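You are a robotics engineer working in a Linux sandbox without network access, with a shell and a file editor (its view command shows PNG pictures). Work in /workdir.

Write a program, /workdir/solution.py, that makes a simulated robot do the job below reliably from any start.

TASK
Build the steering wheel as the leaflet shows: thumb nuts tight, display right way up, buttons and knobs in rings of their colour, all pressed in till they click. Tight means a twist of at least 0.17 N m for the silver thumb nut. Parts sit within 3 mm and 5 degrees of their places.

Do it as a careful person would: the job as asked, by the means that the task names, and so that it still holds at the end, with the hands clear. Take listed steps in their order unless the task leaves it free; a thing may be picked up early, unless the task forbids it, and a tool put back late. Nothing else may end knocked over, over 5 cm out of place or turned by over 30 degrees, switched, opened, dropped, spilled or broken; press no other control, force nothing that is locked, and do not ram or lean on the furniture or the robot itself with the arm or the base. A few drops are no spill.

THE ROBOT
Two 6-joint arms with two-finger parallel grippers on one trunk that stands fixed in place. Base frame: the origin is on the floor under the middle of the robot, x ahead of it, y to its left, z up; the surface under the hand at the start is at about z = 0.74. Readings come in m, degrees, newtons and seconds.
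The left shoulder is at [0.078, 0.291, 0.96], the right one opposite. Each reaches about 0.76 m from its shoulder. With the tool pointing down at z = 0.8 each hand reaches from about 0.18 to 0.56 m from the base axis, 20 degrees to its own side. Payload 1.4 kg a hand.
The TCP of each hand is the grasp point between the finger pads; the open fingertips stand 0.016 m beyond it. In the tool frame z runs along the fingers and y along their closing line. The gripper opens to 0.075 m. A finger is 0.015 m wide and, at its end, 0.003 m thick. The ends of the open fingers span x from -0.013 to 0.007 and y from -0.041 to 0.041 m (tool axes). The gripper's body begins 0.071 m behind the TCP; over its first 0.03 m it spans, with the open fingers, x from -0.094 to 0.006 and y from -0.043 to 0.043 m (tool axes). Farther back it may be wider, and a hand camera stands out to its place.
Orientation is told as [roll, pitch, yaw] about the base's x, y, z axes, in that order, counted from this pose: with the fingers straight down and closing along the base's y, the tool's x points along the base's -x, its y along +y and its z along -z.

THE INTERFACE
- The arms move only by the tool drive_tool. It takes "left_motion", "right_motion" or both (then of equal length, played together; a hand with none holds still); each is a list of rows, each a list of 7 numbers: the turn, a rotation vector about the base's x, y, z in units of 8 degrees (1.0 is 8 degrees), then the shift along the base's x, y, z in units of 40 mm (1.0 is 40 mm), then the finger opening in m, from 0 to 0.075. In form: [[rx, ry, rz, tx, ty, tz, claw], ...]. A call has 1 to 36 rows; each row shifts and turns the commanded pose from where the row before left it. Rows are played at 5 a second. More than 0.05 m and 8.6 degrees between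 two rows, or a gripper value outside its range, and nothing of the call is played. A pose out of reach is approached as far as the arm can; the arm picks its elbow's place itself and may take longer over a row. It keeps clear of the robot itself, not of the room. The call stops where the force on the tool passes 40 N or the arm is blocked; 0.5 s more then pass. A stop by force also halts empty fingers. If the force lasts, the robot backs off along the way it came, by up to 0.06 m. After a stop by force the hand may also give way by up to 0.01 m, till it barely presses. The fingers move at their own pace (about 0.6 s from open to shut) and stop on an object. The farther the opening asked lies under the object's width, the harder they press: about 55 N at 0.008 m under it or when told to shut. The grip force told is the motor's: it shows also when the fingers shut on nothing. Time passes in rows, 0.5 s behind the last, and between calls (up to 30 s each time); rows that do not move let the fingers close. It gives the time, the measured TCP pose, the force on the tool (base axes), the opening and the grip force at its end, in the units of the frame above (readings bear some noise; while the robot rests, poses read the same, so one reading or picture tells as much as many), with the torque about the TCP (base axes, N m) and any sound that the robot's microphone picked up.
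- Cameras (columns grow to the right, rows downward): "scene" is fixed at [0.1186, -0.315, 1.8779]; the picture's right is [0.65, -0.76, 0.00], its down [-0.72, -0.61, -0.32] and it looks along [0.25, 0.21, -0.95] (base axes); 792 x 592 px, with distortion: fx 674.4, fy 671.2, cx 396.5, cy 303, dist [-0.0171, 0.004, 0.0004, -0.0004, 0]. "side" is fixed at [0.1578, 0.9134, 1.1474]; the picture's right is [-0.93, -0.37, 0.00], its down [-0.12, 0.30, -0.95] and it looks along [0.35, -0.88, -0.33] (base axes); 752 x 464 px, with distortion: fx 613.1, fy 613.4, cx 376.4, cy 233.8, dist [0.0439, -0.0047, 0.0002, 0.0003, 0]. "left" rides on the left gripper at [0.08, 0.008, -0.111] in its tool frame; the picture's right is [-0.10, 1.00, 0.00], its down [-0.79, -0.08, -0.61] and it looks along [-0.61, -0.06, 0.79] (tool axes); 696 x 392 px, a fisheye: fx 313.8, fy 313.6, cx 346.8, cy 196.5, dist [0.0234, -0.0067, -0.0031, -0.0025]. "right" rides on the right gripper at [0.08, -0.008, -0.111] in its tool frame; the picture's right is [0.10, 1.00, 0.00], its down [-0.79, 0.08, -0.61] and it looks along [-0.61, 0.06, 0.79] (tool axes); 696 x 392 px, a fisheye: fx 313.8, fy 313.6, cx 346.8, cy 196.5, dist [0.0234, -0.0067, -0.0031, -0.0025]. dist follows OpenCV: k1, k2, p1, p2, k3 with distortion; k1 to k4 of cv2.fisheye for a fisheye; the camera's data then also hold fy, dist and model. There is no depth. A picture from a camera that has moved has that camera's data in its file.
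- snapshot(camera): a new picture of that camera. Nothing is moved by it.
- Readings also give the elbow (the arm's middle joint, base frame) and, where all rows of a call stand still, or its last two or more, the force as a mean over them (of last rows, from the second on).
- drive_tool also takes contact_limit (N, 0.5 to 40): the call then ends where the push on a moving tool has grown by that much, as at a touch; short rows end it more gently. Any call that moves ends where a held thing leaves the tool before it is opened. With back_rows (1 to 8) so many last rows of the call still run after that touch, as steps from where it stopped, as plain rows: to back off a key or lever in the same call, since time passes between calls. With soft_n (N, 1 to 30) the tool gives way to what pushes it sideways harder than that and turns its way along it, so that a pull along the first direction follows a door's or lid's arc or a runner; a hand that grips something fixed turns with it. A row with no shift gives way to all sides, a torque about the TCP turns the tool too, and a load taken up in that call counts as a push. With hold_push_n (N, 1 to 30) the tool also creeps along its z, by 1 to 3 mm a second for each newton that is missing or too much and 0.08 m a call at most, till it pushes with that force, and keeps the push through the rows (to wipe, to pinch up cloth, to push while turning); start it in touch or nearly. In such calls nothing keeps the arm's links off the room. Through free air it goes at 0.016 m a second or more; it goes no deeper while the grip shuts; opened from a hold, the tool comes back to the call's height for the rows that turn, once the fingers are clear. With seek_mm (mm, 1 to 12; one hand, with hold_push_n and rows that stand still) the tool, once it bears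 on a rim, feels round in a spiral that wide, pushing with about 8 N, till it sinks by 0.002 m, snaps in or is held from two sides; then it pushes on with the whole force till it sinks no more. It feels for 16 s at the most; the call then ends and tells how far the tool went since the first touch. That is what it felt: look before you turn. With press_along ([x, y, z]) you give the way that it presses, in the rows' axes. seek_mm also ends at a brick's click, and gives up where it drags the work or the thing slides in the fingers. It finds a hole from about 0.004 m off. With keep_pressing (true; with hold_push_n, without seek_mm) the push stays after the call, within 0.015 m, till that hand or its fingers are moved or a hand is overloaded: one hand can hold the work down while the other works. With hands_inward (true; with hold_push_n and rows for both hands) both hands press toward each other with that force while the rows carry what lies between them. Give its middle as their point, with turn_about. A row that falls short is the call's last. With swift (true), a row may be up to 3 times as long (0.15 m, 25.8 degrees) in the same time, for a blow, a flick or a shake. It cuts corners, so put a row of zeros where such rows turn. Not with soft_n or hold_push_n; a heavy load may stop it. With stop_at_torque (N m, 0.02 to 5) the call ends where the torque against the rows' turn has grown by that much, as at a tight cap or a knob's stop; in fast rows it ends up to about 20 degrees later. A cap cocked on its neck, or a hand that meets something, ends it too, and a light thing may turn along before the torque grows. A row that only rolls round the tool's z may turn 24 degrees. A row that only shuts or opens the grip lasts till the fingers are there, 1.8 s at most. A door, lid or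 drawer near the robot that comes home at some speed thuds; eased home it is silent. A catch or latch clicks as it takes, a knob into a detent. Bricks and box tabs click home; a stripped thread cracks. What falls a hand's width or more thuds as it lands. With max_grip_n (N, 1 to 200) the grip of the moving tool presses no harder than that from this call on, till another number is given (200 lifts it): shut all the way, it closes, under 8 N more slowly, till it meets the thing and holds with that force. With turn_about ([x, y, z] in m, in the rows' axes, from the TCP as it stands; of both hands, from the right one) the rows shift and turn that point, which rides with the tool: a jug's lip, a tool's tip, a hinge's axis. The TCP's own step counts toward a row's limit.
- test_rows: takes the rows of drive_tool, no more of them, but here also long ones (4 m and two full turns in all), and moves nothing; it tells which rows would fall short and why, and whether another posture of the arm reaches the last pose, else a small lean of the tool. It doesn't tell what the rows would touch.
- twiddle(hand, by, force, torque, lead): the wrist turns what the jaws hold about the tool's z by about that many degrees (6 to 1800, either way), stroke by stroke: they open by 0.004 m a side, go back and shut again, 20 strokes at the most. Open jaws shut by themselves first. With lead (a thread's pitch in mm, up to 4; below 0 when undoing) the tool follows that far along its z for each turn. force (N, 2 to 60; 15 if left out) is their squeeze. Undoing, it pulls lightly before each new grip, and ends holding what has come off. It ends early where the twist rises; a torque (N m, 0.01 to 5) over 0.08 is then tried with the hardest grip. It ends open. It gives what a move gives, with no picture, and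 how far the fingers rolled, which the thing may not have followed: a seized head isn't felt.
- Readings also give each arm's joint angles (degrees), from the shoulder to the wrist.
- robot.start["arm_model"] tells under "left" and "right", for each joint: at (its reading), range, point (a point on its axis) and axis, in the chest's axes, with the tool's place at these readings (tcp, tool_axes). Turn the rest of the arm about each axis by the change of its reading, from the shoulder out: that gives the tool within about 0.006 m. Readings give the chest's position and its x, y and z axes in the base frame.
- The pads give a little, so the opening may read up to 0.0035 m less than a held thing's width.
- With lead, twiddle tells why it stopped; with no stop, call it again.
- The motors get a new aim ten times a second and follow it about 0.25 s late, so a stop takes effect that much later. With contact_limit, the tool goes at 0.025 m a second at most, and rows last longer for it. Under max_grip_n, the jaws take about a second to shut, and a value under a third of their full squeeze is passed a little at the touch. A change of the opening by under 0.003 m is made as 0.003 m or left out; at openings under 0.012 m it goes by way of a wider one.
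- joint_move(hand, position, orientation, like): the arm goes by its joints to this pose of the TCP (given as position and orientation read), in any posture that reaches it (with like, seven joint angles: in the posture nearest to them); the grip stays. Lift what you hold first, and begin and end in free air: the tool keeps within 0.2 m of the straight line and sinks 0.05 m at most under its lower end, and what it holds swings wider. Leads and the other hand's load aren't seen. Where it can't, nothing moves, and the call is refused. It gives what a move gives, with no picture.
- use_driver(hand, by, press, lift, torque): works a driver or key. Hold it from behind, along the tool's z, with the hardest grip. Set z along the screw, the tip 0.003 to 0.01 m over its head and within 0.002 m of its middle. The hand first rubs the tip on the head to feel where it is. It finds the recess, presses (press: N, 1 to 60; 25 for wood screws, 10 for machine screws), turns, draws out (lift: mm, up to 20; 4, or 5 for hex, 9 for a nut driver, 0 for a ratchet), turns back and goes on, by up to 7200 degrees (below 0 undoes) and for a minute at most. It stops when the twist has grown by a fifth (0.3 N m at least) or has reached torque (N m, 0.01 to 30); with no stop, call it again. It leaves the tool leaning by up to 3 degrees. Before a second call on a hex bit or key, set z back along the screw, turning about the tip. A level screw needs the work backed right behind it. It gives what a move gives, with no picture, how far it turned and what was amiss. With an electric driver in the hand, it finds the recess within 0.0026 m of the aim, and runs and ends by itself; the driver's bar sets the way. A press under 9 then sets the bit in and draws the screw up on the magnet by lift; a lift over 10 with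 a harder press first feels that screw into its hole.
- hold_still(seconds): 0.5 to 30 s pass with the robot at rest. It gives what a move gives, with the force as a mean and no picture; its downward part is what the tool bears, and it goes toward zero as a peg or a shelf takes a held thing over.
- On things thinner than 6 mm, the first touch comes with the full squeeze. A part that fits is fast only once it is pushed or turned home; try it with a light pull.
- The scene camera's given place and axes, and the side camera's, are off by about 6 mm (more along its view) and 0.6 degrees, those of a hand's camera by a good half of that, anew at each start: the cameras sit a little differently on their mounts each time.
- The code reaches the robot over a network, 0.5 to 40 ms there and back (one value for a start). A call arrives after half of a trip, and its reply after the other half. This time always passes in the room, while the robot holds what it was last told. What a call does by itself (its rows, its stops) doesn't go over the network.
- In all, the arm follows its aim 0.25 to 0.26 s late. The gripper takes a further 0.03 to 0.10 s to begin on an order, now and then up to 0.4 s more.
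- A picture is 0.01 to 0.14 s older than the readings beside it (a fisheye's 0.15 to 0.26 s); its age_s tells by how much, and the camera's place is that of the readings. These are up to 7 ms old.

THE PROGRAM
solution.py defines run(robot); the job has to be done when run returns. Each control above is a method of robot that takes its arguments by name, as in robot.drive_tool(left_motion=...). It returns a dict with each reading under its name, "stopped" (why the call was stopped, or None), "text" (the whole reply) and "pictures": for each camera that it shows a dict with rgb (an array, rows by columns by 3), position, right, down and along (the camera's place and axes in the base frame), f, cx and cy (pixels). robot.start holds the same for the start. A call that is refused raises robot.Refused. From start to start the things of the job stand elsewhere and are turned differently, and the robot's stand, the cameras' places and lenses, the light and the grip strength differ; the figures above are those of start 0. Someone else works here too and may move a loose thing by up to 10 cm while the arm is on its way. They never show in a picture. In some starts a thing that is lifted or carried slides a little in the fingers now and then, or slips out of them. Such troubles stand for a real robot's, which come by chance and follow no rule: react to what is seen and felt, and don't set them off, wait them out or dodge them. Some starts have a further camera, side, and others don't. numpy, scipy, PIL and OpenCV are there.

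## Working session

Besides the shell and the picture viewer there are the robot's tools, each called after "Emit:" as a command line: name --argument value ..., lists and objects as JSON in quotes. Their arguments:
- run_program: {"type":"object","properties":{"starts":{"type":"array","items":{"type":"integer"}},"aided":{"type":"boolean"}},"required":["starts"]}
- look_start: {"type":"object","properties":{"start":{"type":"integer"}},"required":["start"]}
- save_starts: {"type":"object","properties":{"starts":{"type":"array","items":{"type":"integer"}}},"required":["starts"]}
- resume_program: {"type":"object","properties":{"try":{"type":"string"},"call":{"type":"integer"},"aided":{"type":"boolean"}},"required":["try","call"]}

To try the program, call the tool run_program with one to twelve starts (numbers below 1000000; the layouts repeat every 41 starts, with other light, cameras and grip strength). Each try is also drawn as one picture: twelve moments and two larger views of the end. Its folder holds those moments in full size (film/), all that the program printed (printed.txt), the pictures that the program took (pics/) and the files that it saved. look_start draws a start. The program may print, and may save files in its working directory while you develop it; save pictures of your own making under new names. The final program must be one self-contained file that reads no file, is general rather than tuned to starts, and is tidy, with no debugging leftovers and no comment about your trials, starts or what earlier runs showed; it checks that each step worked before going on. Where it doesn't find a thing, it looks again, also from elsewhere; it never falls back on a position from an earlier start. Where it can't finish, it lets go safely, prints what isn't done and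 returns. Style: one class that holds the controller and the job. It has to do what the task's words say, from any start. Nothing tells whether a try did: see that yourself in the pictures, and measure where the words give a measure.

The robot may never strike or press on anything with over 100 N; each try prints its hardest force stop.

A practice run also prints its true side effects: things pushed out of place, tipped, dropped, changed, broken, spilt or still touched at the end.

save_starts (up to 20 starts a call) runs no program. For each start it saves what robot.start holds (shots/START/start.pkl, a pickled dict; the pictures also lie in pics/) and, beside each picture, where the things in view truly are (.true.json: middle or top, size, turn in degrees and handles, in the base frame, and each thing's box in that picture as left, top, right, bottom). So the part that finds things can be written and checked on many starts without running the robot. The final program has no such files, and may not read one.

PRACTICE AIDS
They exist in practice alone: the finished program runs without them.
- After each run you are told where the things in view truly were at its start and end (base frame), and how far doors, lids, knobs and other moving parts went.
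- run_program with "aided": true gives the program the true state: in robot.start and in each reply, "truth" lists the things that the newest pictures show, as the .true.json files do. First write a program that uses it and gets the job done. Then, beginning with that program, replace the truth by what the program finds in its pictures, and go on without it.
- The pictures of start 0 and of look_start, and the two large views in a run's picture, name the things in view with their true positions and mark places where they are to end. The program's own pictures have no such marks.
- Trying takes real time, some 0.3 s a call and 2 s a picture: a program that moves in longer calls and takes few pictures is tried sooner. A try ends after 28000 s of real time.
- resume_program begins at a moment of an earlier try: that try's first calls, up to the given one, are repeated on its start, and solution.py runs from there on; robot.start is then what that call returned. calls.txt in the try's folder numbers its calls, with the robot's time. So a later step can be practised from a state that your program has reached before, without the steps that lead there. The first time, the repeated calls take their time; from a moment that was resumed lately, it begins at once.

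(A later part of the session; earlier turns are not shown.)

```bash
cd /workdir && dev/L 039 225 615 665 200 | grep -v "see r right fingers" | cut -c1-200
```

```text
[615] d r n6 t1345 [507 -220 828 60 59 -1] e112 {'hold_push_n': 3} F [-2. -2. 3.6] tz 0.04 w16.5 g58 
[616] see r orange button ok 0.87 n115 [0.3 0.8 0.2 -0.2 0. 0.1] sd [0.3 0.6 0.3 0.7 0.5 1.5] | true [508 -214 815] y-120 t6 bel-true [4. 3.7 -0.5] y60 t0
[616] see r wheel plate NO 0.34/0.34 n374 [-0.6 1. -0.5 -0. 0. 0.2] sd [3.3 2.6 3.1 0.4 0.7 0.5] | true [448 -145 800] y-90 t0 bel-true [2.1 -0.2 0.3] y-90 t0
[616] look_at_work -> (([0.8, -0.2, 11.9]), 'tilt 0.4')
[616] height_over_seat -> 12.1
[617] d r n2 t1364 [508 -217 823 62 62 -4] e115 {'hold_push_n': 8, 'seek_mm': 5} F [-1.2 -1.5 8.4] tz -0.03 w16.5 g58 {'went since the first tou': [0.0007, 0.0076, -0.0033]}
[618] see r orange button NO 0.32/0.55 n100 [-0.2 -0.1 0.1 0. -0.1 -0.1] sd [0.3 0.6 0.3 0.7 0.5 1.5] | true [508 -208 813] y-116 t25 bel-true [5.4 0.4 -3.4] y62 t5
[618] see r wheel plate NO 0.00 n0 [0. 0. 0. 0. 0. 0.] sd [3.7 3. 3.4 0.4 0.8 0.5] | true [448 -145 800] y-90 t0 bel-true [2.1 -0.2 0.3] y-90 t0
[618] look_at_work -> (([2.3, 2.6, 7.]), 'tilt 5.0')
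[618] height_over_seat -> 7.4
[619] d r n6 t1366 [508 -217 823 62 62 -4] e115 {'hold_push_n': 2} F [1.3 4.6 3.8] tz -0.01 w16.5 g58 
[620] d r n13 t1369 [498 -224 864 60 58 -1] e112 F [0.6 -0.2 -1.1] tz 0.02 w16.5 g58 
[621] see r orange button ok 0.47/0.75 n137 [-0.4 -0.1 0.9 -0.3 0.2 0.2] sd [0.3 0.6 0.3 0.7 0.5 1.5] | true [498 -219 851] y-116 t28 bel-true [5.1 3. -0.1] y61 t1
[621] see r wheel plate ok 0.87 n413 [0.9 -1.2 0. -0.1 -0. -0.2] sd [3.1 2.3 2.7 0.3 0.6 0.4] | true [448 -145 800] y-90 t0 bel-true [2.1 -0.2 0.3] y-90 t0
[621] look_at_work -> (([-8.7, -4.5, 48.2]), 'tilt 0.6')
[622] d r n5 t1372 [504 -223 863 60 57 -1] e110 {'contact_limit': 15} F [0.1 -1.3 0.5] tz 0.02 w16.2 g58 
[623] see r orange button ok 0.54/0.77 n125 [-0.2 -0.2 0.4 -0.2 0. 0.1] sd [0.4 0.6 0.3 0.7 0.5 1.5] | true [505 -221 852] y-117 t29 bel-true [3.6 5.6 -1.4] y60 t1
[623] see r wheel plate ok 0.89 n386 [-1.1 1.5 -1.2 -0.1 0.2 0.1] sd [1.5 1.2 1.3 0.2 0.3 0.2] | true [448 -145 800] y-90 t0 bel-true [2.1 -0.2 0.3] y-90 t0
[623] look_at_work -> (([-1.8, -6.8, 49.4]), 'tilt 1.2')
[624] d r n8 t1375 [503 -224 834 59 57 0] e112 {'contact_limit': 15} F [-0.1 -0.4 1.1] tz 0.0 w16.2 g58 
[625] see r orange button ok 0.53/0.69 n126 [-0.1 -0.1 0.3 -0.2 0.2 0.2] sd [0.4 0.6 0.3 0.8 0.6 1.5] | true [503 -221 821] y-117 t29 bel-true [5.1 4.9 -0.4] y60 t1
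[625] see r wheel plate ok 0.54/0.54 n388 [0.2 0.6 0. 0.2 -0.1 0.2] sd [1.9 1.2 1.6 0.2 0.4 0.2] | true [448 -145 800] y-90 t0 bel-true [2.1 -0.2 0.3] y-90 t0
[625] look_at_work -> (([-3.4, -6.6, 17.9]), 'tilt 1.6')
[626] d r n7 t1378 [504 -222 828 59 58 0] e113 {'contact_limit': 15} F [-2.1 -0.1 -0.4] tz -0.03 w16.2 g58 
[627] d r n5 t1380 [504 -221 829 59 58 0] e113 {'contact_limit': 15} F [-0.5 0.5 0.4] tz 0.01 w16.2 g58 
[628] d r n4 t1381 [506 -221 831 60 59 0] e113 {'contact_limit': 15} F [-1.2 0.4 1.3] tz 0.0 w16.2 g58 
[629] d r n9 t1383 [507 -218 827 60 60 -1] e113 {'hold_push_n': 3} F [-1.4 -1.3 3.6] tz 0.01 w16.2 g58 
[630] d r n6 t1385 [507 -218 826 60 60 -1] e113 {'hold_push_n': 3} F [-1.8 -1.4 4.] tz -0.01 w16.2 g58 
[631] see r orange button ok 0.49/0.66 n106 [-0.2 0. 0.5 -0.1 0.2 0.3] sd [0.3 0.6 0.3 0.8 0.6 1.5] | true [508 -214 815] y-116 t27 bel-true [3.8 4.1 -0.4] y61 t1
[631] see r wheel plate NO 0.25/0.31 n398 [2.8 -2.9 -2.8 -0.9 -1.4 0.3] sd [3.7 2.8 3.3 0.4 0.8 0.5] | true [448 -145 800] y-90 t0 bel-true [2.1 -0.2 0.3] y-90 t0
[631] look_at_work -> (([0.7, 0.3, 12.]), 'tilt 1.4')
[631] height_over_seat -> 12.1
[632] d r n2 t1404 [505 -217 820 60 62 -8] e120 {'hold_push_n': 8, 'seek_mm': 7} F [-0.4 -0.9 8.4] tz 0.02 w16.5 g57 {'went since the first tou': [-0.0005, -0.0007, -0.005]}
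[633] see r orange button NO 0.33/0.74 n82 [-0.1 -0.3 0.3 -0.1 0. 0.1] sd [0.3 0.6 0.3 0.9 0.6 1.5] | true [507 -217 813] y-113 t58 bel-true [4.2 8.1 -5.1] y61 t8
[633] see r wheel plate NO 0.00 n0 [0. 0. 0. 0. 0. 0.] sd [4.1 3.2 3.7 0.4 0.9 0.6] | true [448 -145 800] y-90 t0 bel-true [2.1 -0.2 0.3] y-90 t0
[633] look_at_work -> (([0.1, 1.2, 5.3]), 'tilt 8.1')
[633] height_over_seat -> 5.6
[633] press 
[634] d r n3 t1406 [505 -216 816 60 62 -8] e121 F [-0.4 -5.5 14.8] tz 0.03 w16.5 g58 
[635] d r n3 t1407 [504 -215 811 60 62 -8] e121 F [0.7 -4.3 16.8] tz 0.03 w16.5 g58 
[636] d r n3 t1408 [503 -215 809 60 62 -7] e121 F [-0.5 -5.6 22.] tz 0.04 w16.5 g58 
[637] d r n3 t1409 [501 -215 805 60 62 -7] e121 F [0.9 -6.3 24.9] tz 0.05 w16.5 g58 
[638] d r n3 t1410 [500 -215 803 60 63 -7] e122 F [-1.3 -6.3 32.4] tz 0.07 w16.5 g58 
[639] d r n7 t1412 [504 -214 814 60 63 -8] e121 F [3.9 -0.9 8.9] tz -0.05 w16.2 g58 
[640] see r orange button NO 0.12/0.47 n60 [-0.2 -0.1 0.3 -0.3 0.1 -0.] sd [0.3 0.6 0.3 0.9 0.6 1.5] | true [507 -213 810] y-105 t76 bel-true [3.3 7.1 -7.9] y61 t8
[640] see r wheel plate NO 0.00 n0 [0. 0. 0. 0. 0. 0.] sd [4.6 3.4 4.2 0.4 1. 0.7] | true [448 -145 800] y-90 t0 bel-true [2.1 -0.2 0.3] y-90 t0
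[640] look_at_work -> (([-0.8, 4.3, -0.4]), 'tilt 8.0')
[640] height_over_seat -> -0.1
[641] d r n6 t1414 [498 -214 815 60 61 -6] e121 {'hold_push_n': 2} F [4.6 -0.4 6.5] tz 0.0 w16.5 g58 
[641] release 
[642] d r n1 t1415 [499 -215 815 60 61 -6] e121 F [3.9 -1.6 6.3] tz 0.02 w26.9 g0 
[643] d r n6 t1417 [473 -216 833 59 56 1] e120 F [-0.3 -0.1 -0.8] tz 0.01 w27.4 g0 
[644] see r wheel plate ok 0.51/0.52 n392 [-0.9 0.8 -0.4 0.1 0.2 0.1] sd [3.7 2.7 3.3 0.4 0.8 0.5] | true [448 -145 800] y-90 t0 bel-true [2.1 -0.2 0.3] y-90 t0
[644] seen_at_seat -> (([0.5, -0.2, 2.2, 1.7, -0.5, -0.1]), '| true [507 -213 809] y-39 t84 bel-true [4.2 2.9 -6.4] y-90 t0')
[645] d r n10 t1422 [493 -219 860 55 19 2] e80 F [0.1 0. 0.1] tz 0.04 w75.0 g0 
[647] see r wheel plate ok 0.98 n345 [-0.1 -0.2 -1.3 -0.2 0.1 0.] sd [3.4 2.9 2.9 0.4 0.6 0.5] | true [448 -145 800] y-90 t0 bel-true [2.1 -0.2 0.3] y-90 t0
[647] seen_at_seat -> (([0.4, -0.2, 2.7, 0.3, -0.5, -0.]), '| true [507 -213 809] y-39 t84 bel-true [4.2 2.9 -6.4] y-90 t0')
[647] press_home 
[648] d r n1 t1424 [493 -218 858 55 19 2] e80 F [-1.1 -0.5 0.2] tz 0.01 w0.0 g45 
[649] d r n9 t1426 [509 -208 874 14 12 1] e63 F [0.4 -0.1 0.1] tz 0.05 w0.0 g44 
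[650] see r wheel plate ok 0.97 n335 [0.2 0.6 -0.2 -0.1 -0. -0.2] sd [3.2 2.8 2.7 0.4 0.6 0.5] | true [448 -145 800] y-90 t0 bel-true [2.1 -0.2 0.3] y-90 t0
[651] d r n7 t1428 [507 -209 853 14 11 1] e66 {'contact_limit': 15} F [-1.5 -0.2 -0.5] tz 0.03 w0.0 g44 
[652] see r wheel plate ok 0.97 n348 [0. 0.2 -0.4 -0.1 -0. 0.2] sd [1.7 1.3 1.4 0.2 0.3 0.3] | true [448 -145 800] y-90 t0 bel-true [2.1 -0.2 0.3] y-90 t0
[653] d r n6 t1430 [510 -210 841 14 12 0] e68 {'contact_limit': 15} F [-0.7 -0.4 1.2] tz 0.0 w0.0 g44 
[654] d r n7 t1432 [511 -210 835 14 12 0] e68 {'hold_push_n': 3} F [-0.1 -0.4 0.9] tz 0.0 w0.0 g45 
[655] d r n6 t1434 [511 -209 834 14 12 0] e68 {'hold_push_n': 3} F [-0.6 -0. 3.7] tz 0.0 w0.0 g44 
[655] press 
[656] d r n3 t1435 [511 -210 833 14 12 0] e68 F [-3.5 -0.2 13.2] tz 0.03 w0.0 g45 
[657] d r n3 t1436 [511 -210 832 14 12 0] e69 F [-1.4 -0.3 22.4] tz -0.02 w0.0 g45 
[658] d r n3 t1437 [508 -210 829 14 11 0] e69 F [-1.3 -0.5 27.1] tz 0.0 w0.0 g45 
[659] d r n3 t1438 [506 -211 825 14 11 0] e70 F [-1.8 0. 29.7] tz 0.03 w0.0 g45 
[660] d r n3 t1439 [506 -211 824 14 11 0] e70 F [-0.8 -0.3 35.2] tz 0.03 w0.0 g45 
[661] d r n3 t1440 [510 -209 833 14 12 0] e69 F [-0.3 0.1 14.8] tz 0.0 w0.0 g0 row 3: the force on the tool passed its limit at 44 N (the readings are from after the stop) 
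[662] d r n2 t1441 [510 -210 832 14 12 0] e69 F [-2.1 -0.3 20.4] tz 0.01 w0.0 g0 
[663] d r n6 t1443 [504 -211 861 14 9 0] e63 F [-0.1 0.1 -1.1] tz -0.02 w0.0 g0 
[664] see r wheel plate ok 0.97 n365 [-0. -1.1 1.4 0. 0. -0.1] sd [3.1 2. 2.7 0.3 0.6 0.4] | true [448 -145 800] y-90 t0 bel-true [2.1 -0.2 0.3] y-90 t0
[664] seen_at_seat -> (([-0.2, 0. , -1. , 1.3, 0.5, -0.1]), '| true [507 -213 809] y-39 t84 bel-true [4.2 2.9 -6.4] y-90 t0')
[664] TROUBLE in advance the orange button did not click
[664] recover 
[665] d r n6 t1445 [502 -209 893 14 9 0] e57 F [-0.3 0.4 -0.5] tz -0.01 w0.0 g0 
[665] ==== red button t1445
[665] plan -> left cost 0.11 tool [239 -165 776 -79 24 0] rel pitch 24 w18.0 seat
```

```bash
cd /workdir && dev/L 039 245 997 1028 200; dev/L 039 245 1028 1170 200 | grep -v " d [lr] " | head -70
```

```text
[997] see r wheel plate ok 0.87 n171 [0.2 -0.1 0.7 0.1 0. -0.1] sd [3.4 2.7 4.6 0.4 0.7 0.4] | true [597 -45 800] y-90 t0 bel-true [2.4 1.2 0.] y-90 t0
[997] seen_at_seat -> (([0. , -0. , 0.6, -0.2, 0. , -0.]), '| true [550 -99 805] y4 t0 bel-true [2.4 1.3 0.3] y-90 t0')
[997] ==== display t2202
[997] plan -> right cost 5.22 tool [702 -417 771 -66 49 8] rel pitch 50 w53.1 ROUGH -22 8
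[998] d r n15 t2206 [630 -431 850 4 28 1] e50 F [3.9 -0.8 -0.3] tz -0.02 w74.5 g0 
[1000] see r tray ok 0.75/0.75 n302 [0.7 -4.3 2. -0.5 -0.3 0.3] sd [3.2 3.9 3.9 0.4 0.6 0.5] 
[1000] spot r display 0.99 p1.00 e0.99 r-1 [706 -424 751 -88 0] | true [704 -425 756] y-89 t0 bel-true [2.3 1.1 -1.] y-88 t0
[1001] d r n8 t2212 [640 -397 851 -25 29 0] e51 F [-1.5 -0.7 -0.2] tz 0.02 w74.5 g0 
[1003] see r tray ok 0.89 n226 [0.8 -0.3 0.7 -0.2 -0.1 0.1] sd [3.2 3.6 3.8 0.3 0.6 0.5] 
[1003] see r display ok 0.98 n179 [0.1 -0.6 0.1 0.3 -0.1 0.2] sd [0.7 0.5 0.5 0.2 0.2 0.5] | true [704 -425 756] y-89 t0 bel-true [2.3 0.8 -0.9] y-88 t0
[1003] plan -> right cost 5.55 tool [702 -419 773 -66 44 12] rel pitch 45 w50.8 ROUGH -22 12
[1004] d r n1 t2216 [646 -399 859 -25 30 0] e50 F [-2.7 0.4 -0.3] tz 0.0 w61.6 g0 
[1005] d r n10 t2219 [693 -422 822 -66 44 12] e45 F [-1.3 0. -0.2] tz 0.03 w61.6 g0 
[1007] see r display ok 0.97 n259 [2.3 -1.2 0.8 -0.1 -0.6 -0.2] sd [3.1 4. 4.6 0.4 0.7 0.6] | true [704 -425 756] y-89 t0 bel-true [2.5 0.8 -1.] y-88 t0
[1008] d r n8 t2222 [696 -420 790 -66 44 11] e45 {'contact_limit': 15} F [4.9 -1.1 -0.6] tz 0.03 w61.6 g0 
[1010] see r display ok 0.84/0.84 n285 [2.2 -1. 1.9 -0.4 -0.4 -0.2] sd [1.8 2.2 2.9 0.2 0.4 0.3] | true [704 -425 756] y-89 t0 bel-true [2.7 0.7 -1.] y-88 t0
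[1011] d r n4 t2225 [702 -420 787 -66 44 13] e43 {'contact_limit': 15} F [-1.4 -0.5 0.8] tz -0.04 w61.6 g0 
[1012] d r n6 t2227 [702 -420 775 -66 44 12] e42 {'contact_limit': 15} F [-1.1 -0.3 0.4] tz 0.04 w61.6 g0 
[1013] d r n1 t2228 [702 -429 779 -67 46 12] e43 F [-0.5 -0.2 5.] tz -0.03 w0.0 g39 
[1014] d r n1 t2229 [705 -424 775 -67 45 13] e43 F [0.6 -0.1 2.5] tz 0.0 w61.6 g0 
[1014] TROUBLE in pick the fingers did not shut on the display
[1014] recover 
[1015] d r n6 t2231 [697 -427 809 -67 45 13] e47 F [3.8 -0.9 -0.9] tz 0.0 w61.6 g0 
[1015] ==== display t2231
[1015] plan -> right cost 6.40 tool [702 -419 773 -66 44 12] rel pitch 45 w50.8 ROUGH -22 12
[1016] d r n14 t2235 [639 -433 852 3 30 0] e49 F [3.6 -1.8 0.8] tz -0.06 w74.5 g0 
[1018] see r tray NO 0.03/0.18 n305 [5.9 -7.4 4.1 -2.8 -1.5 2.8] sd [3.5 4.3 4.4 0.4 0.6 0.5] 
[1018] spot r tray 0.72 p0.83 e0.74 r0 [685 -373 740 -80 0] 
[1019] d r n8 t2241 [642 -398 851 -25 30 0] e52 F [4.5 -1. 0.1] tz 0.03 w74.5 g0 
[1021] see r tray ok 0.72/0.72 n289 [-0. 2.8 1.1 -0.4 0.1 0.] sd [3.3 4.1 4.1 0.4 0.6 0.5] 
[1022] d r n6 t2246 [639 -415 852 -12 30 0] e54 F [2.9 -1. -1.] tz -0.03 w74.5 g0 
[1024] see r tray ok 0.74/0.74 n293 [-0.8 -2.8 0.6 -0.1 0. -0.2] sd [2.7 3.2 3.3 0.3 0.5 0.4] 
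[1025] d r n10 t2252 [607 -500 867 33 40 0] e48 F [1.6 -1. 0.] tz 0.0 w74.5 g0 
[1027] see r tray ok 0.74/0.74 n232 [-1.9 -1.6 -1.4 -0.3 0.1 0.1] sd [3.4 5. 4.3 0.5 0.6 0.6] 
[1027] TROUBLE in inspect the display is not where it was
[1027] recover 
[1028] d r n6 t2257 [610 -500 912 33 41 0] e34 F [-0.9 -0.5 0.8] tz -0.02 w74.5 g0 
[1028] ==== display t2257
[1028] search ['display']
[1028] ==== display t2257
[1028] search ['display']
[1030] spot s display 0.91 p0.94 e0.97 r-1 [725 -420 752 -81 0] | true [725 -423 756] y-81 t0 bel-true [0.5 2.9 0.2] y-81 t0
[1052] spot s display 0.92 p0.95 e0.97 r-1 [725 -420 752 -81 0] | true [725 -423 756] y-81 t0 bel-true [0.5 2.9 0.2] y-81 t0
[1068] spot s display 0.55 p0.76 e0.70 r-2 [765 -373 853 -76 123] | true [725 -423 756] y-81 t0 bel-true [43.2 51.2 95.] y-76 t123
[1074] search -> ['missing']
[1074] plan -> right cost 3.84 tool [762 -371 852 54 38 -40] rel pitch 174 w64.2 ROUGH -30 -1
[1077] see r tray ok 0.80/0.80 n70 [-0.4 -1.3 0.1 -0.2 0. 0.1] sd [4.3 5.5 4.8 0.4 0.7 0.6] 
[1080] see r tray NO 0.59/0.59 n58 [3.7 8.6 2.3 0.2 -0.5 0.9] sd [3.6 4.5 4.3 0.4 0.7 0.5] 
[1082] see r tray ok 0.61/0.61 n60 [-1.8 0.6 -0.2 -0.1 0.2 0.2] sd [4.2 5. 4.8 0.4 0.7 0.6] 
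[1084] see r tray ok 0.93 n88 [0.6 -0.9 -0.2 -0.4 -0.2 0.3] sd [3.4 4.4 4.2 0.4 0.6 0.5] 
[1084] TROUBLE in inspect the display is not where it was
[1084] recover 
[1085] ==== display t2409
[1085] search ['display']
[1087] spot s display 0.91 p0.94 e0.97 r-1 [725 -420 752 -81 0] | true [725 -423 756] y-81 t0 bel-true [0.5 2.9 0.2] y-81 t0
[1109] spot s display 0.92 p0.94 e0.97 r-1 [725 -420 752 -81 0] | true [725 -423 756] y-81 t0 bel-true [0.5 2.9 0.2] y-81 t0
[1127] spot r display 0.51 p0.84 e0.56 r-2 [445 -451 764 -115 70] | true [725 -423 756] y-81 t0 bel-true [-276.9 -29.8 9.2] y-115 t70
[1131] search -> ['missing']
[1131] plan -> right cost 2.39 tool [447 -455 775 60 16 -20] rel pitch 91 w16.3 ROUGH -1 -88
[1137] spot r display 0.54 p0.87 e0.58 r-2 [450 -453 764 -116 71] | true [725 -423 756] y-81 t0 bel-true [-271.8 -31.5 9.4] y-116 t71
[1139] see r display NO 0.01/0.10 n181 [3.3 -10.6 -1.2 -0.4 -1.2 -0.4] sd [4.8 4.2 4.1 1.4 1.6 1.1] | true [725 -423 756] y-81 t0 bel-true [-271.8 -31.5 9.4] y-116 t71
[1139] see r right grip NO 0.09/0.09 n192 [-2.5 -1.4 -2.3 0.4 -0.5 5.4] sd [5. 5.5 5.3 3.1 3.1 5.] 
[1139] plan -> right cost 2.48 tool [455 -455 775 -126 0 16] rel pitch 87 w20.1 ROUGH 8 82
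[1142] see r display NO 0.13/0.23 n36 [8.2 -5.5 6.2 -0.7 -1.3 -0.7] sd [5.2 4.6 4.6 1.4 1.6 1.1] | true [725 -423 756] y-81 t0 bel-true [-271.8 -31.5 9.4] y-116 t71
[1144] see r display NO 0.14/0.15 n36 [6.5 -5.1 5.3 -0.5 -1.1 -0.8] sd [6.1 5.5 5.5 1.4 1.7 1.2] | true [725 -423 756] y-81 t0 bel-true [-271.8 -31.5 9.4] y-116 t71
[1144] TROUBLE in approach the display does not show under the fingers
[1144] recover 
[1145] ==== display t2576
[1145] plan -> right cost 2.54 tool [452 -459 774 66 30 -20] rel pitch 89 w17.7 ROUGH 4 -86
[1151] spot r display 0.44 p0.87 e0.59 r-2 [451 -452 763 -117 74] | true [725 -423 756] y-81 t0 bel-true [-271. -30.9 8.3] y-117 t74
[1153] spot r display 0.43 p0.86 e0.59 r-2 [467 -467 771 -120 104] | true [725 -423 756] y-81 t0 bel-true [-261.2 -41.8 14.4] y-120 t104
[1153] see r display NO 0.59/0.60 n38 [-0.2 -0.4 0.8 -0.5 -0.6 -0.2] sd [0.6 0.9 2.5 1.5 1.5 0.7] | true [725 -423 756] y-81 t0 bel-true [-261.2 -41.8 14.4] y-120 t104
[1153] see r right grip NO 0.10/0.15 n146 [-8.2 -1.8 -5.5 0.8 -0.4 0.3] sd [5. 5.4 5.2 3.1 3.1 5.] 
[1153] plan -> right cost 2.43 tool [456 -465 777 48 30 -12] rel pitch 87 w20.5 ROUGH -9 81
[1156] see r display NO -0.00/0.02 n252 [-2.5 4.3 -0.4 -1.3 5.7 2.8] sd [4.1 3.8 4.3 1.5 1.7 0.9] | true [725 -423 756] y-81 t0 bel-true [-261.2 -41.8 14.4] y-120 t104
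[1158] see r display NO -0.00/0.13 n252 [-3.6 5.8 -0.7 -0.9 5.9 3.] sd [5.1 4.9 5.3 1.6 1.8 1.] | true [725 -423 756] y-81 t0 bel-true [-261.2 -41.8 14.4] y-120 t104
[1158] TROUBLE in approach the display does not show under the fingers
[1158] recover 
[1159] ==== display t2608
[1159] plan -> right cost 3.12 tool [459 -462 778 -126 0 12] rel pitch 92 w17.3 ROUGH 3 -86
[1167] TROUBLE in inspect the display is not where it was
[1167] recover 
[1168] ==== display t2630
[1168] search ['display']
[1170] spot s display 0.92 p0.95 e0.97 r-1 [725 -420 752 -81 0] | true [725 -423 756] y-81 t0 bel-true [0.5 2.9 0.2] y-81 t0
```

```bash
cd /workdir && cat dev/M; dev/M 039 245 1010 1018 1021 1024 1027 1030 cols=3 w=620
```

```text
#!/usr/bin/env python
"""M run start n n n ... [crop=x0,y0,x1,y1] [cols=3] [w=464]: montage of overlay pictures into v/a.png"""
import sys,glob,cv2,numpy as np
a=[x for x in sys.argv[1:] if '=' not in x]; o=dict(x.split('=') for x in sys.argv[1:] if '=' in x)
ims=[];run,start=a[0],a[1]
for n in a[2:]:
    if ':' in n: start,n=n.split(':')
    d=glob.glob(f'/workdir/runs/*{run}_start{start}')[0]
    if 'raw' in o:
        import os; A=sorted(int(os.path.basename(f)[1:5]) for f in glob.glob(d+'/s[0-9]*.pkl')); B=sorted((int(os.path.basename(f).split('_')[0]),f) for f in glob.glob(d+'/pics/*.png') if not os.path.basename(f).startswith('000_')); im=cv2.imread(B[len(B)-len(A)+A.index(int(n))][1]); im=cv2.resize((255*(im/255.)**.75).astype(np.uint8),None,fx=2,fy=2,interpolation=cv2.INTER_CUBIC)
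    else: im=cv2.imread(f'{d}/o{int(n):04d}.jpg')
    if 'crop' in o: x0,y0,x1,y1=[2*int(v) for v in o['crop'].split(',')]; im=im[y0:y1,x0:x1]
    w=int(o.get('w',464)); im=cv2.resize(im,(w,im.shape[0]*w//im.shape[1]),interpolation=cv2.INTER_AREA)
    cv2.putText(im,f'{start}:{n}',(4,14),0,.5,(0,255,255)); ims.append(im)
c=min(int(o.get('cols',3)),len(ims)); h=max(i.shape[0] for i in ims); ims=[np.pad(i,((0,h-i.shape[0]),(0,0),(0,0))) for i in ims]
ims+=[0*ims[0]]*(-len(ims)%c)
cv2.imwrite('/workdir/v/a.png',np.vstack([np.hstack(ims[i:i+c]) for i in range(0,len(ims),c)]))
```

View /workdir/v/a.png

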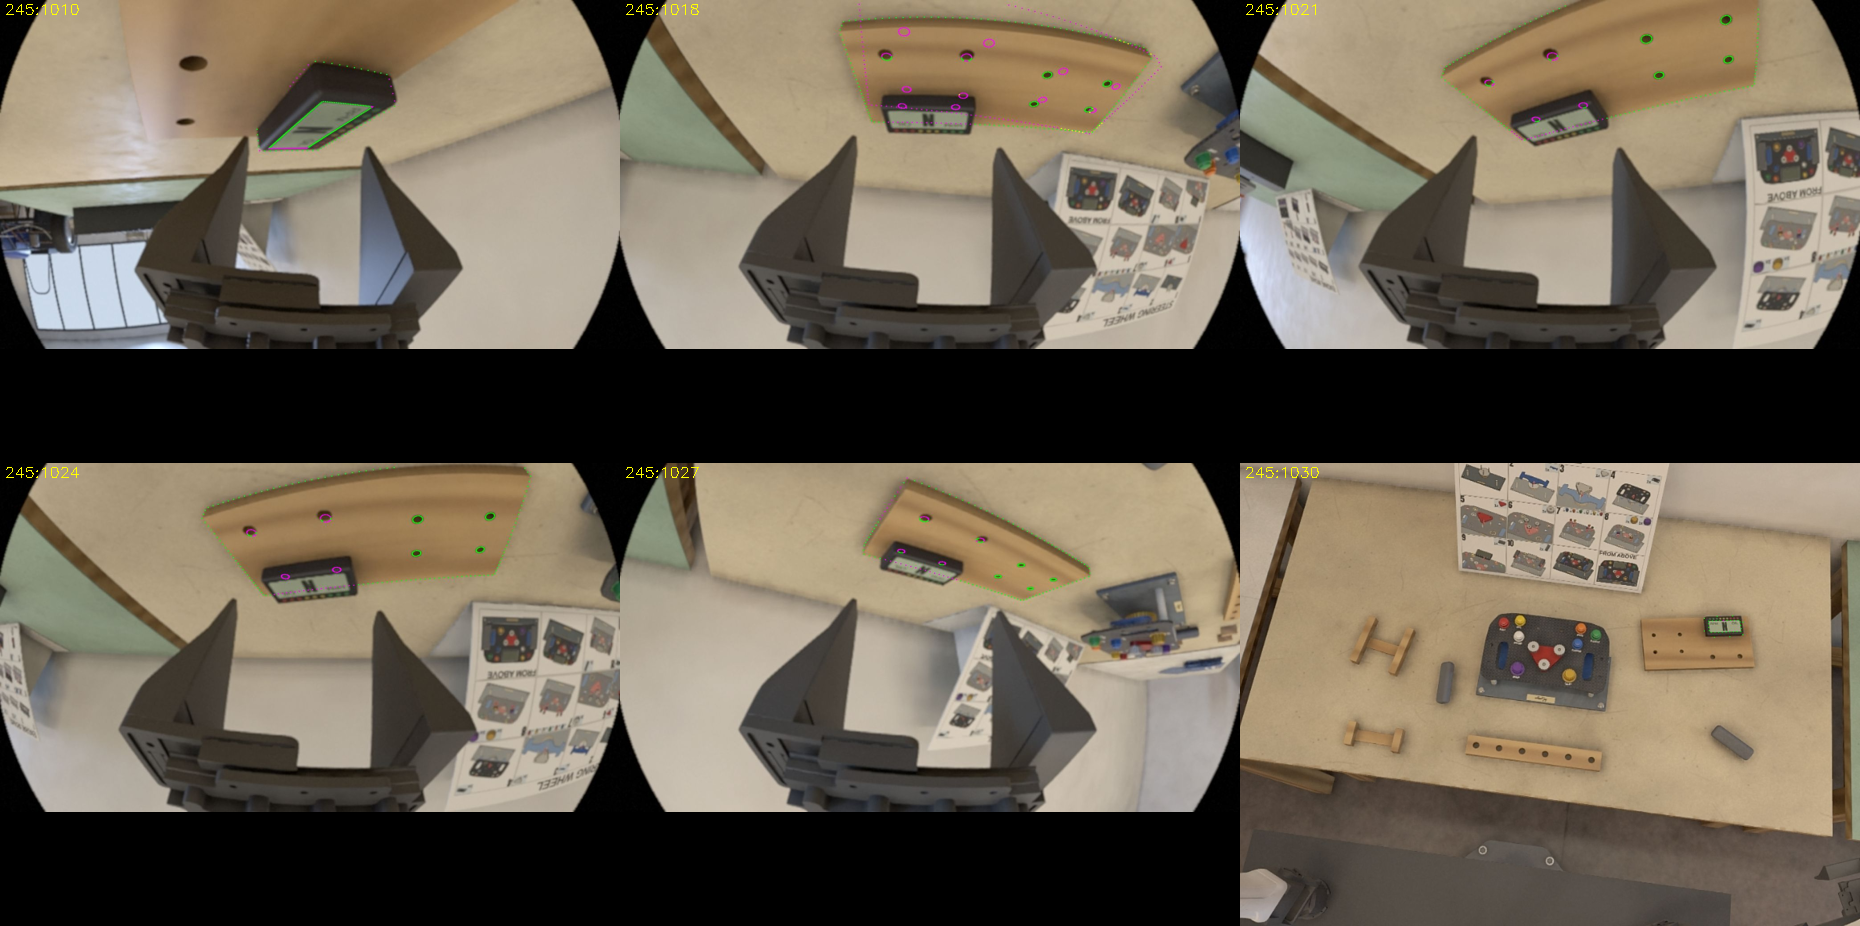

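```bash
cd /workdir && for s in 243 221 244; do echo == $s; awk '/==== display/{p=1} /==== left grip|==== right grip/{if(p&&$0!~/aside/)p=0} p' runs/039_start$s/log.txt | grep "====\|TROUBLE\|plan ->\|plan_load\|height_over\|seen_at\|HEARD\|look_at_work" | sed 's/  */ /g; s/\[ /[/g; s/array//g' | cut -c1-150; done; cat dev/ck.py
```

```text
== 243
[951] ==== display t2107
[951] plan -> right cost 5.94 tool [680 -481 773 -72 49 12] rel pitch 50 w50.1 ROUGH -21 12
[955] plan -> right cost 6.50 tool [680 -500 773 -66 49 12] rel pitch 50 w53.0 ROUGH -26 13
[966] TROUBLE in pick the fingers did not shut on the display
[967] ==== display t2135
[967] plan -> right cost 7.34 tool [680 -500 773 -66 49 12] rel pitch 50 w53.1 ROUGH -27 13
[972] plan -> None
[983] ==== display t2174
[983] plan -> right cost 2.69 tool [675 -482 767 -30 44 0] rel pitch 44 w44.0 ROUGH 2 0
[987] plan -> None
[998] ==== display t2212
[998] plan -> right cost 2.82 tool [674 -498 767 -18 44 0] rel pitch 44 w43.8 ROUGH -2 -0
[1002] plan -> right cost 4.96 tool [671 -486 773 -72 49 12] rel pitch 130 w48.4 ROUGH 16 -12
[1015] plan_load -> sqFalse w45.2 place [526 -540 785 100 73] tool [527 -526 805 85 -60 7]
[1022] ==== display t2260
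[1022] plan -> right cost 2.10 tool [527 -545 796 -78 16 4] rel pitch 89 w46.5 ROUGH 4 -1
[1026] plan -> right cost 3.03 tool [551 -514 767 -66 38 -20] rel pitch 48 w54.9 ROUGH -25 1
[1039] plan_load -> sqTrue w43.2 place [508 144 748 40 0] tool [498 137 769 40 38 -1]
[1047] ==== display t2309
[1047] plan -> left cost 2.19 tool [507 143 767 40 8 0] rel pitch 8 w44.0 relay
[1052] plan -> left cost 2.08 tool [511 139 765 36 0 0] rel pitch 0 w44.3 ROUGH 3 -0
[1065] plan_load -> sqTrue w44.0 place [454 36 748 -80 0] tool [455 33 765 -83 1 1]
[1073] ==== display t2367
[1073] plan -> right cost 1.38 tool [451 30 769 92 44 -14] rel pitch 46 w47.5 seat
[1080] plan -> right cost 1.37 tool [452 30 769 90 44 -14] rel pitch 46 w47.5 seat
[1090] plan_load -> sqTrue w45.2 seat
[1093] look_at_work -> (([0. , -1.7, 53.5]), 'tilt 0.3')
[1096] look_at_work -> (([-3.5, -1.1, 29. ]), 'tilt 0.7')
[1099] look_at_work -> (([-4. , -1.2, 11.6]), 'tilt 0.5')
[1104] look_at_work -> (([3.9, 1.3, 8.6]), 'tilt 1.5')
[1104] height_over_seat -> 7.5
[1106] look_at_work -> (([3.7, 1.5, 8.3]), 'tilt 12.3')
[1106] height_over_seat -> 6.9
[1109] look_at_work -> (([-17.6, -1.6, 21. ]), 'tilt 6.7')
[1109] TROUBLE in insert the display has turned in the fingers
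[1110] plan_load -> sqTrue w45.2 place [454 36 748 -140 0] tool [449 34 771 36 45 -11]
[1117] ==== display t2468
[1117] plan -> right cost 1.32 tool [447 35 769 32 44 -14] rel pitch 46 w47.5 seat
[1122] plan -> right cost 1.32 tool [447 39 769 32 44 -14] rel pitch 46 w47.5 seat
[1132] plan_load -> sqTrue w45.0 seat
[1135] look_at_work -> (([0.4, -8.5, 49.4]), 'tilt 0.9')
[1138] look_at_work -> (([2.6, -2.3, 32.6]), 'tilt 0.7')
[1141] look_at_work -> (([-2.6, -2.8, 18.1]), 'tilt 0.5')
[1146] look_at_work -> (([-0.7, 1.4, 2.5]), 'tilt 1.0')
[1146] height_over_seat -> 2.2
[1149] d r n3 t2523 [644 -151 817 84 46 -12] e39 F [-1.1 -5.9 22.5] tz 0.37 w45.0 g56 HEARD snap 
[1155] seen_at_seat -> (([-0.8, 0.8, 0.5, -0.2, 0.2, -0.9]), '| true [648 -145 806] y-91 t0 bel-true [2. -0.4 0.5] y-90 t0')
== 221
[941] ==== display t2126
[941] plan -> right cost 2.74 tool [609 -308 771 96 0 -8] rel pitch 8 w46.3 ROUGH 4 -8
[946] plan -> right cost 2.73 tool [609 -308 771 96 0 -8] rel pitch 8 w46.0 ROUGH 4 -8
[959] plan_load -> sqTrue w45.8 place [400 -162 748 -120 0] tool [401 -160 767 64 0 -8]
[967] ==== display t2177
[967] plan -> left cost 1.63 tool [413 -132 769 -112 50 12] rel pitch 51 w46.9 seat
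[973] plan -> left cost 1.64 tool [414 -133 769 -111 50 12] rel pitch 51 w46.9 seat
[983] plan_load -> sqTrue w46.0 seat
[984] d l n15 t2217 [540 -54 886 -99 50 15] e60 F [-0.1 0.6 -0.4] tz -0.02 w0.0 g39 HEARD thud row 8: the held thing left the tool 
[984] TROUBLE in drive the display slipped out of the fingers
[985] ==== display t2219
[1006] plan -> right cost 2.49 tool [483 -93 765 102 0 -20] rel pitch 4 w45.4 ROUGH -5 3
[1011] plan -> right cost 2.49 tool [480 -93 765 102 0 -20] rel pitch 4 w45.2 ROUGH -4 3
[1021] plan_load -> sqTrue w44.3 place [382 -162 748 -80 0] tool [382 -159 766 97 -1 0]
[1029] ==== display t2337
[1029] plan -> left cost 1.58 tool [373 -131 769 -72 50 12] rel pitch 51 w46.9 seat
[1036] plan -> left cost 1.57 tool [376 -129 769 -72 50 12] rel pitch 51 w46.9 seat
[1046] plan_load -> sqTrue w45.4 seat
[1049] look_at_work -> (([-0.1, 27. , 55.1]), 'tilt 2.0')
[1052] look_at_work -> (([0.8, 4.6, 29.4]), 'tilt 1.1')
[1055] look_at_work -> (([-1.5, 4. , 17.3]), 'tilt 0.3')
[1062] look_at_work -> (([-0.4, 1.8, 12.5]), 'tilt 3.2')
[1062] height_over_seat -> 12.1
[1064] look_at_work -> (([-0.5, 0. , 12. ]), 'tilt 12.7')
[1064] height_over_seat -> 10.1
[1067] look_at_work -> (([-21.6, 11.5, 18.5]), 'tilt 6.7')
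[1067] TROUBLE in insert the display has turned in the fingers
[1068] plan_load -> sqTrue w45.4 place [400 594 748 40 0] tool [391 588 768 45 47 10]
[1075] ==== display t2441
[1075] plan -> left cost 1.58 tool [378 571 769 48 50 12] rel pitch 51 w46.9 seat
[1079] plan -> left cost 1.56 tool [379 574 769 48 50 12] rel pitch 51 w46.9 seat
[1089] plan_load -> sqTrue w45.6 place [472 612 748 40 0] tool [449 590 769 46 50 11]
[1096] ==== display t2482
[1096] plan -> left cost 1.58 tool [450 589 769 48 50 12] rel pitch 51 w46.9 seat
[1102] plan -> left cost 1.54 tool [456 596 769 48 50 12] rel pitch 51 w46.9 seat
[1112] plan_load -> sqTrue w45.8 place [472 684 748 40 0] tool [450 663 769 46 51 12]
[1119] ==== display t2521
[1119] plan -> left cost 1.57 tool [450 661 769 48 50 12] rel pitch 51 w46.9 seat
[1125] plan -> left cost 1.37 tool [452 663 772 46 45 21] rel pitch 54 w46.9 seat
[1135] plan_load -> sqTrue w45.4 seat
[1138] look_at_work -> (([-0.3, 9.7, 55.5]), 'tilt 6.7')
[1140] look_at_work -> (([-7.2, 3.1, 22. ]), 'tilt 1.8')
[1142] look_at_work -> (([-0.5, 2.5, 20.2]), 'tilt 0.4')
[1149] look_at_work -> (([-1.4, -0.9, 0.2]), 'tilt 1.6')
[1149] height_over_seat -> 0.2
[1156] look_at_work -> (([-2.4, -1.9, -2. ]), 'tilt 2.5')
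[1156] height_over_seat -> -1.9
[1160] seen_at_seat -> (([1.2, 0.3, 5.4, -6.4, -0.8, 4.7]), '| true [651 55 811] y-85 t7 bel-true [-1.4 -1.8 -5.1] y-90 t0')
[1165] seen_at_seat -> (([1.4, 0.4, 5.7, -6.1, -1. , 4.9]), '| true [651 55 811] y-85 t7 bel-true [-1.4 -1.8 -5.1] y-90 t0')
[1170] seen_at_seat -> (([0.7, 0.4, 5.8, -5.7, -0.2, 4.5]), '| true [651 55 811] y-85 t7 bel-true [-1.4 -1.8 -5.1] y-90 t0')
[1170] TROUBLE in confirm the display does not sit at its seat
[1171] ==== display t2606
[1171] plan -> left cost 1.82 tool [646 86 823 -82 53 12] rel pitch 54 w46.9 seat
[1175] plan -> left cost 1.73 tool [642 60 830 -70 44 16] rel pitch 46 w47.7 seat
[1186] plan_load -> sqTrue w46.5 seat
[1189] look_at_work -> (([1.1, -2.2, 50. ]), 'tilt 1.6')
[1192] look_at_work -> (([-5.3, 2. , 25.9]), 'tilt 1.1')
[1195] look_at_work -> (([-1.7, 1.9, 14.8]), 'tilt 0.7')
[1201] look_at_work -> (([5.5, -0.7, 8.2]), 'tilt 1.7')
[1201] height_over_seat -> 7.5
[1203] look_at_work -> (([-6. , 10.6, 9.3]), 'tilt 4.9')
[1203] height_over_seat -> inf
[1206] look_at_work -> (([-16.3, 14.3, 12.3]), 'tilt 1.2')
[1209] look_at_work -> (([-2.9, 12.3, 29.3]), 'tilt 4.0')
[1212] look_at_work -> (([-8.8, 5.1, 10.7]), 'tilt 2.5')
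[1218] look_at_work -> (([2.7, -0. , 8.2]), 'tilt 1.0')
[1218] height_over_seat -> 7.8
[1220] look_at_work -> (([-5.1, 9.8, 8.1]), 'tilt 5.4')
[1220] height_over_seat -> inf
[1223] look_at_work -> (([-18.9, 7.6, 13.7]), 'tilt 0.7')
[1226] look_at_work -> (([-6.2, 6.6, 31.7]), 'tilt 1.5')
[1229] look_at_work -> (([-6.3, 5.4, 16.2]), 'tilt 4.4')
[1237] look_at_work -> (([0.4, -0.3, 8.6]), 'tilt 0.6')
[1237] height_over_seat -> 8.7
[1239] look_at_work -> (([-1.3, -2.9, 4.1]), 'tilt 6.1')
[1239] height_over_seat -> 4.1
[1246] look_at_work -> (([-0.8, -3.1, 3.4]), 'tilt 5.9')
[1246] height_over_seat -> 2.2
[1250] seen_at_seat -> (([-0.5, -1. , 1.7, 0. , -0.3, -0.3]), '| true [649 54 807] y-91 t0 bel-true [0.7 -0.8 -0.7] y-90 t0')
[1255] seen_at_seat -> (([0.4, -0.1, 1.1, 0.9, -0.3, 0.8]), '| true [649 54 807] y-91 t0 bel-true [0.7 -0.8 -0.7] y-90 t0')
[1269] d l n3 t2796 [629 63 818 -30 40 -1] e58 F [-5.5 2.7 26.8] tz 0.03 w0.0 g36 HEARD snap 
[1273] seen_at_seat -> (([-0.3, -0.4, 0.6, 0.6, -0.3, 1. ]), '| true [649 54 806] y-90 t0 bel-true [0.7 -0.8 0.3] y-90 t0')
== 244
[993] ==== display t2228
[993] plan -> right cost 5.27 tool [695 -363 773 -54 44 12] rel pitch 45 w49.2 ROUGH -19 12
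[997] plan -> right cost 5.05 tool [693 -363 773 -54 44 12] rel pitch 46 w48.1 ROUGH -16 12
[1010] plan_load -> sqTrue w45.3 place [454 -216 748 -40 0] tool [448 -216 772 -29 43 11]
[1017] ==== display t2272
[1017] plan -> left cost 1.99 tool [427 -199 768 -32 48 16] rel pitch 50 w47.7 seat
[1024] plan -> left cost 1.98 tool [433 -198 768 -32 48 16] rel pitch 50 w47.7 seat
[1037] plan_load -> sqTrue w45.4 seat
[1040] look_at_work -> (([-1.9, 10.3, 54.4]), 'tilt 1.5')
[1043] look_at_work -> (([1.4, 4.8, 29.6]), 'tilt 0.7')
[1046] look_at_work -> (([1. , 2.4, 19.6]), 'tilt 0.5')
[1052] look_at_work -> (([-0.8, -1.2, 2.2]), 'tilt 1.8')
[1052] height_over_seat -> 2.2
[1054] d l n3 t2338 [644 -17 818 -83 51 15] e44 F [-0.7 5.2 16.7] tz -0.16 w45.1 g54 HEARD snap 
[1060] seen_at_seat -> (([-0.8, -0.5, 0.9, -0.2, -0.2, -0.3]), '| true [649 -46 806] y-90 t0 bel-true [1.8 -1.2 -0.6] y-90 t0')
from core import *
def ck(run,s,n):
    d=pickle.load(open(glob.glob(f'/workdir/runs/*{run}_start{s}')[0]+f'/c{n:04d}.pkl','rb')); b=WheelBuilder.__new__(WheelBuilder); b.__dict__.update(d)
    if isinstance(b.seated,list): b.seated={n:.0065 for n in b.seated}; b.efforts=b.presses; b.overturned=set()
    for h in HANDS:
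        if h+' stand' not in b.value: b.slot=dict(b.slot); b.believe(h+' stand',np.zeros(6),STAND); b.value[h+' stand']=np.r_[-b.stand(h),0,0,0]
    b.misfits=set(); b.lost=getattr(b,"lost",set()); b.fixtures,b.parts=make_fixtures(),make_parts(); b.things={i['name']:i for i in b.fixtures+b.parts}; return b
def showtool(T): return np.r_[T[:3, 3] * 1e3, wrap(heading(T[:3, 1]) - 90), math.degrees(math.atan2(-T[2, 0], -T[2, 2])), math.degrees(math.asin(T[2, 1]))].round().astype(int)
```

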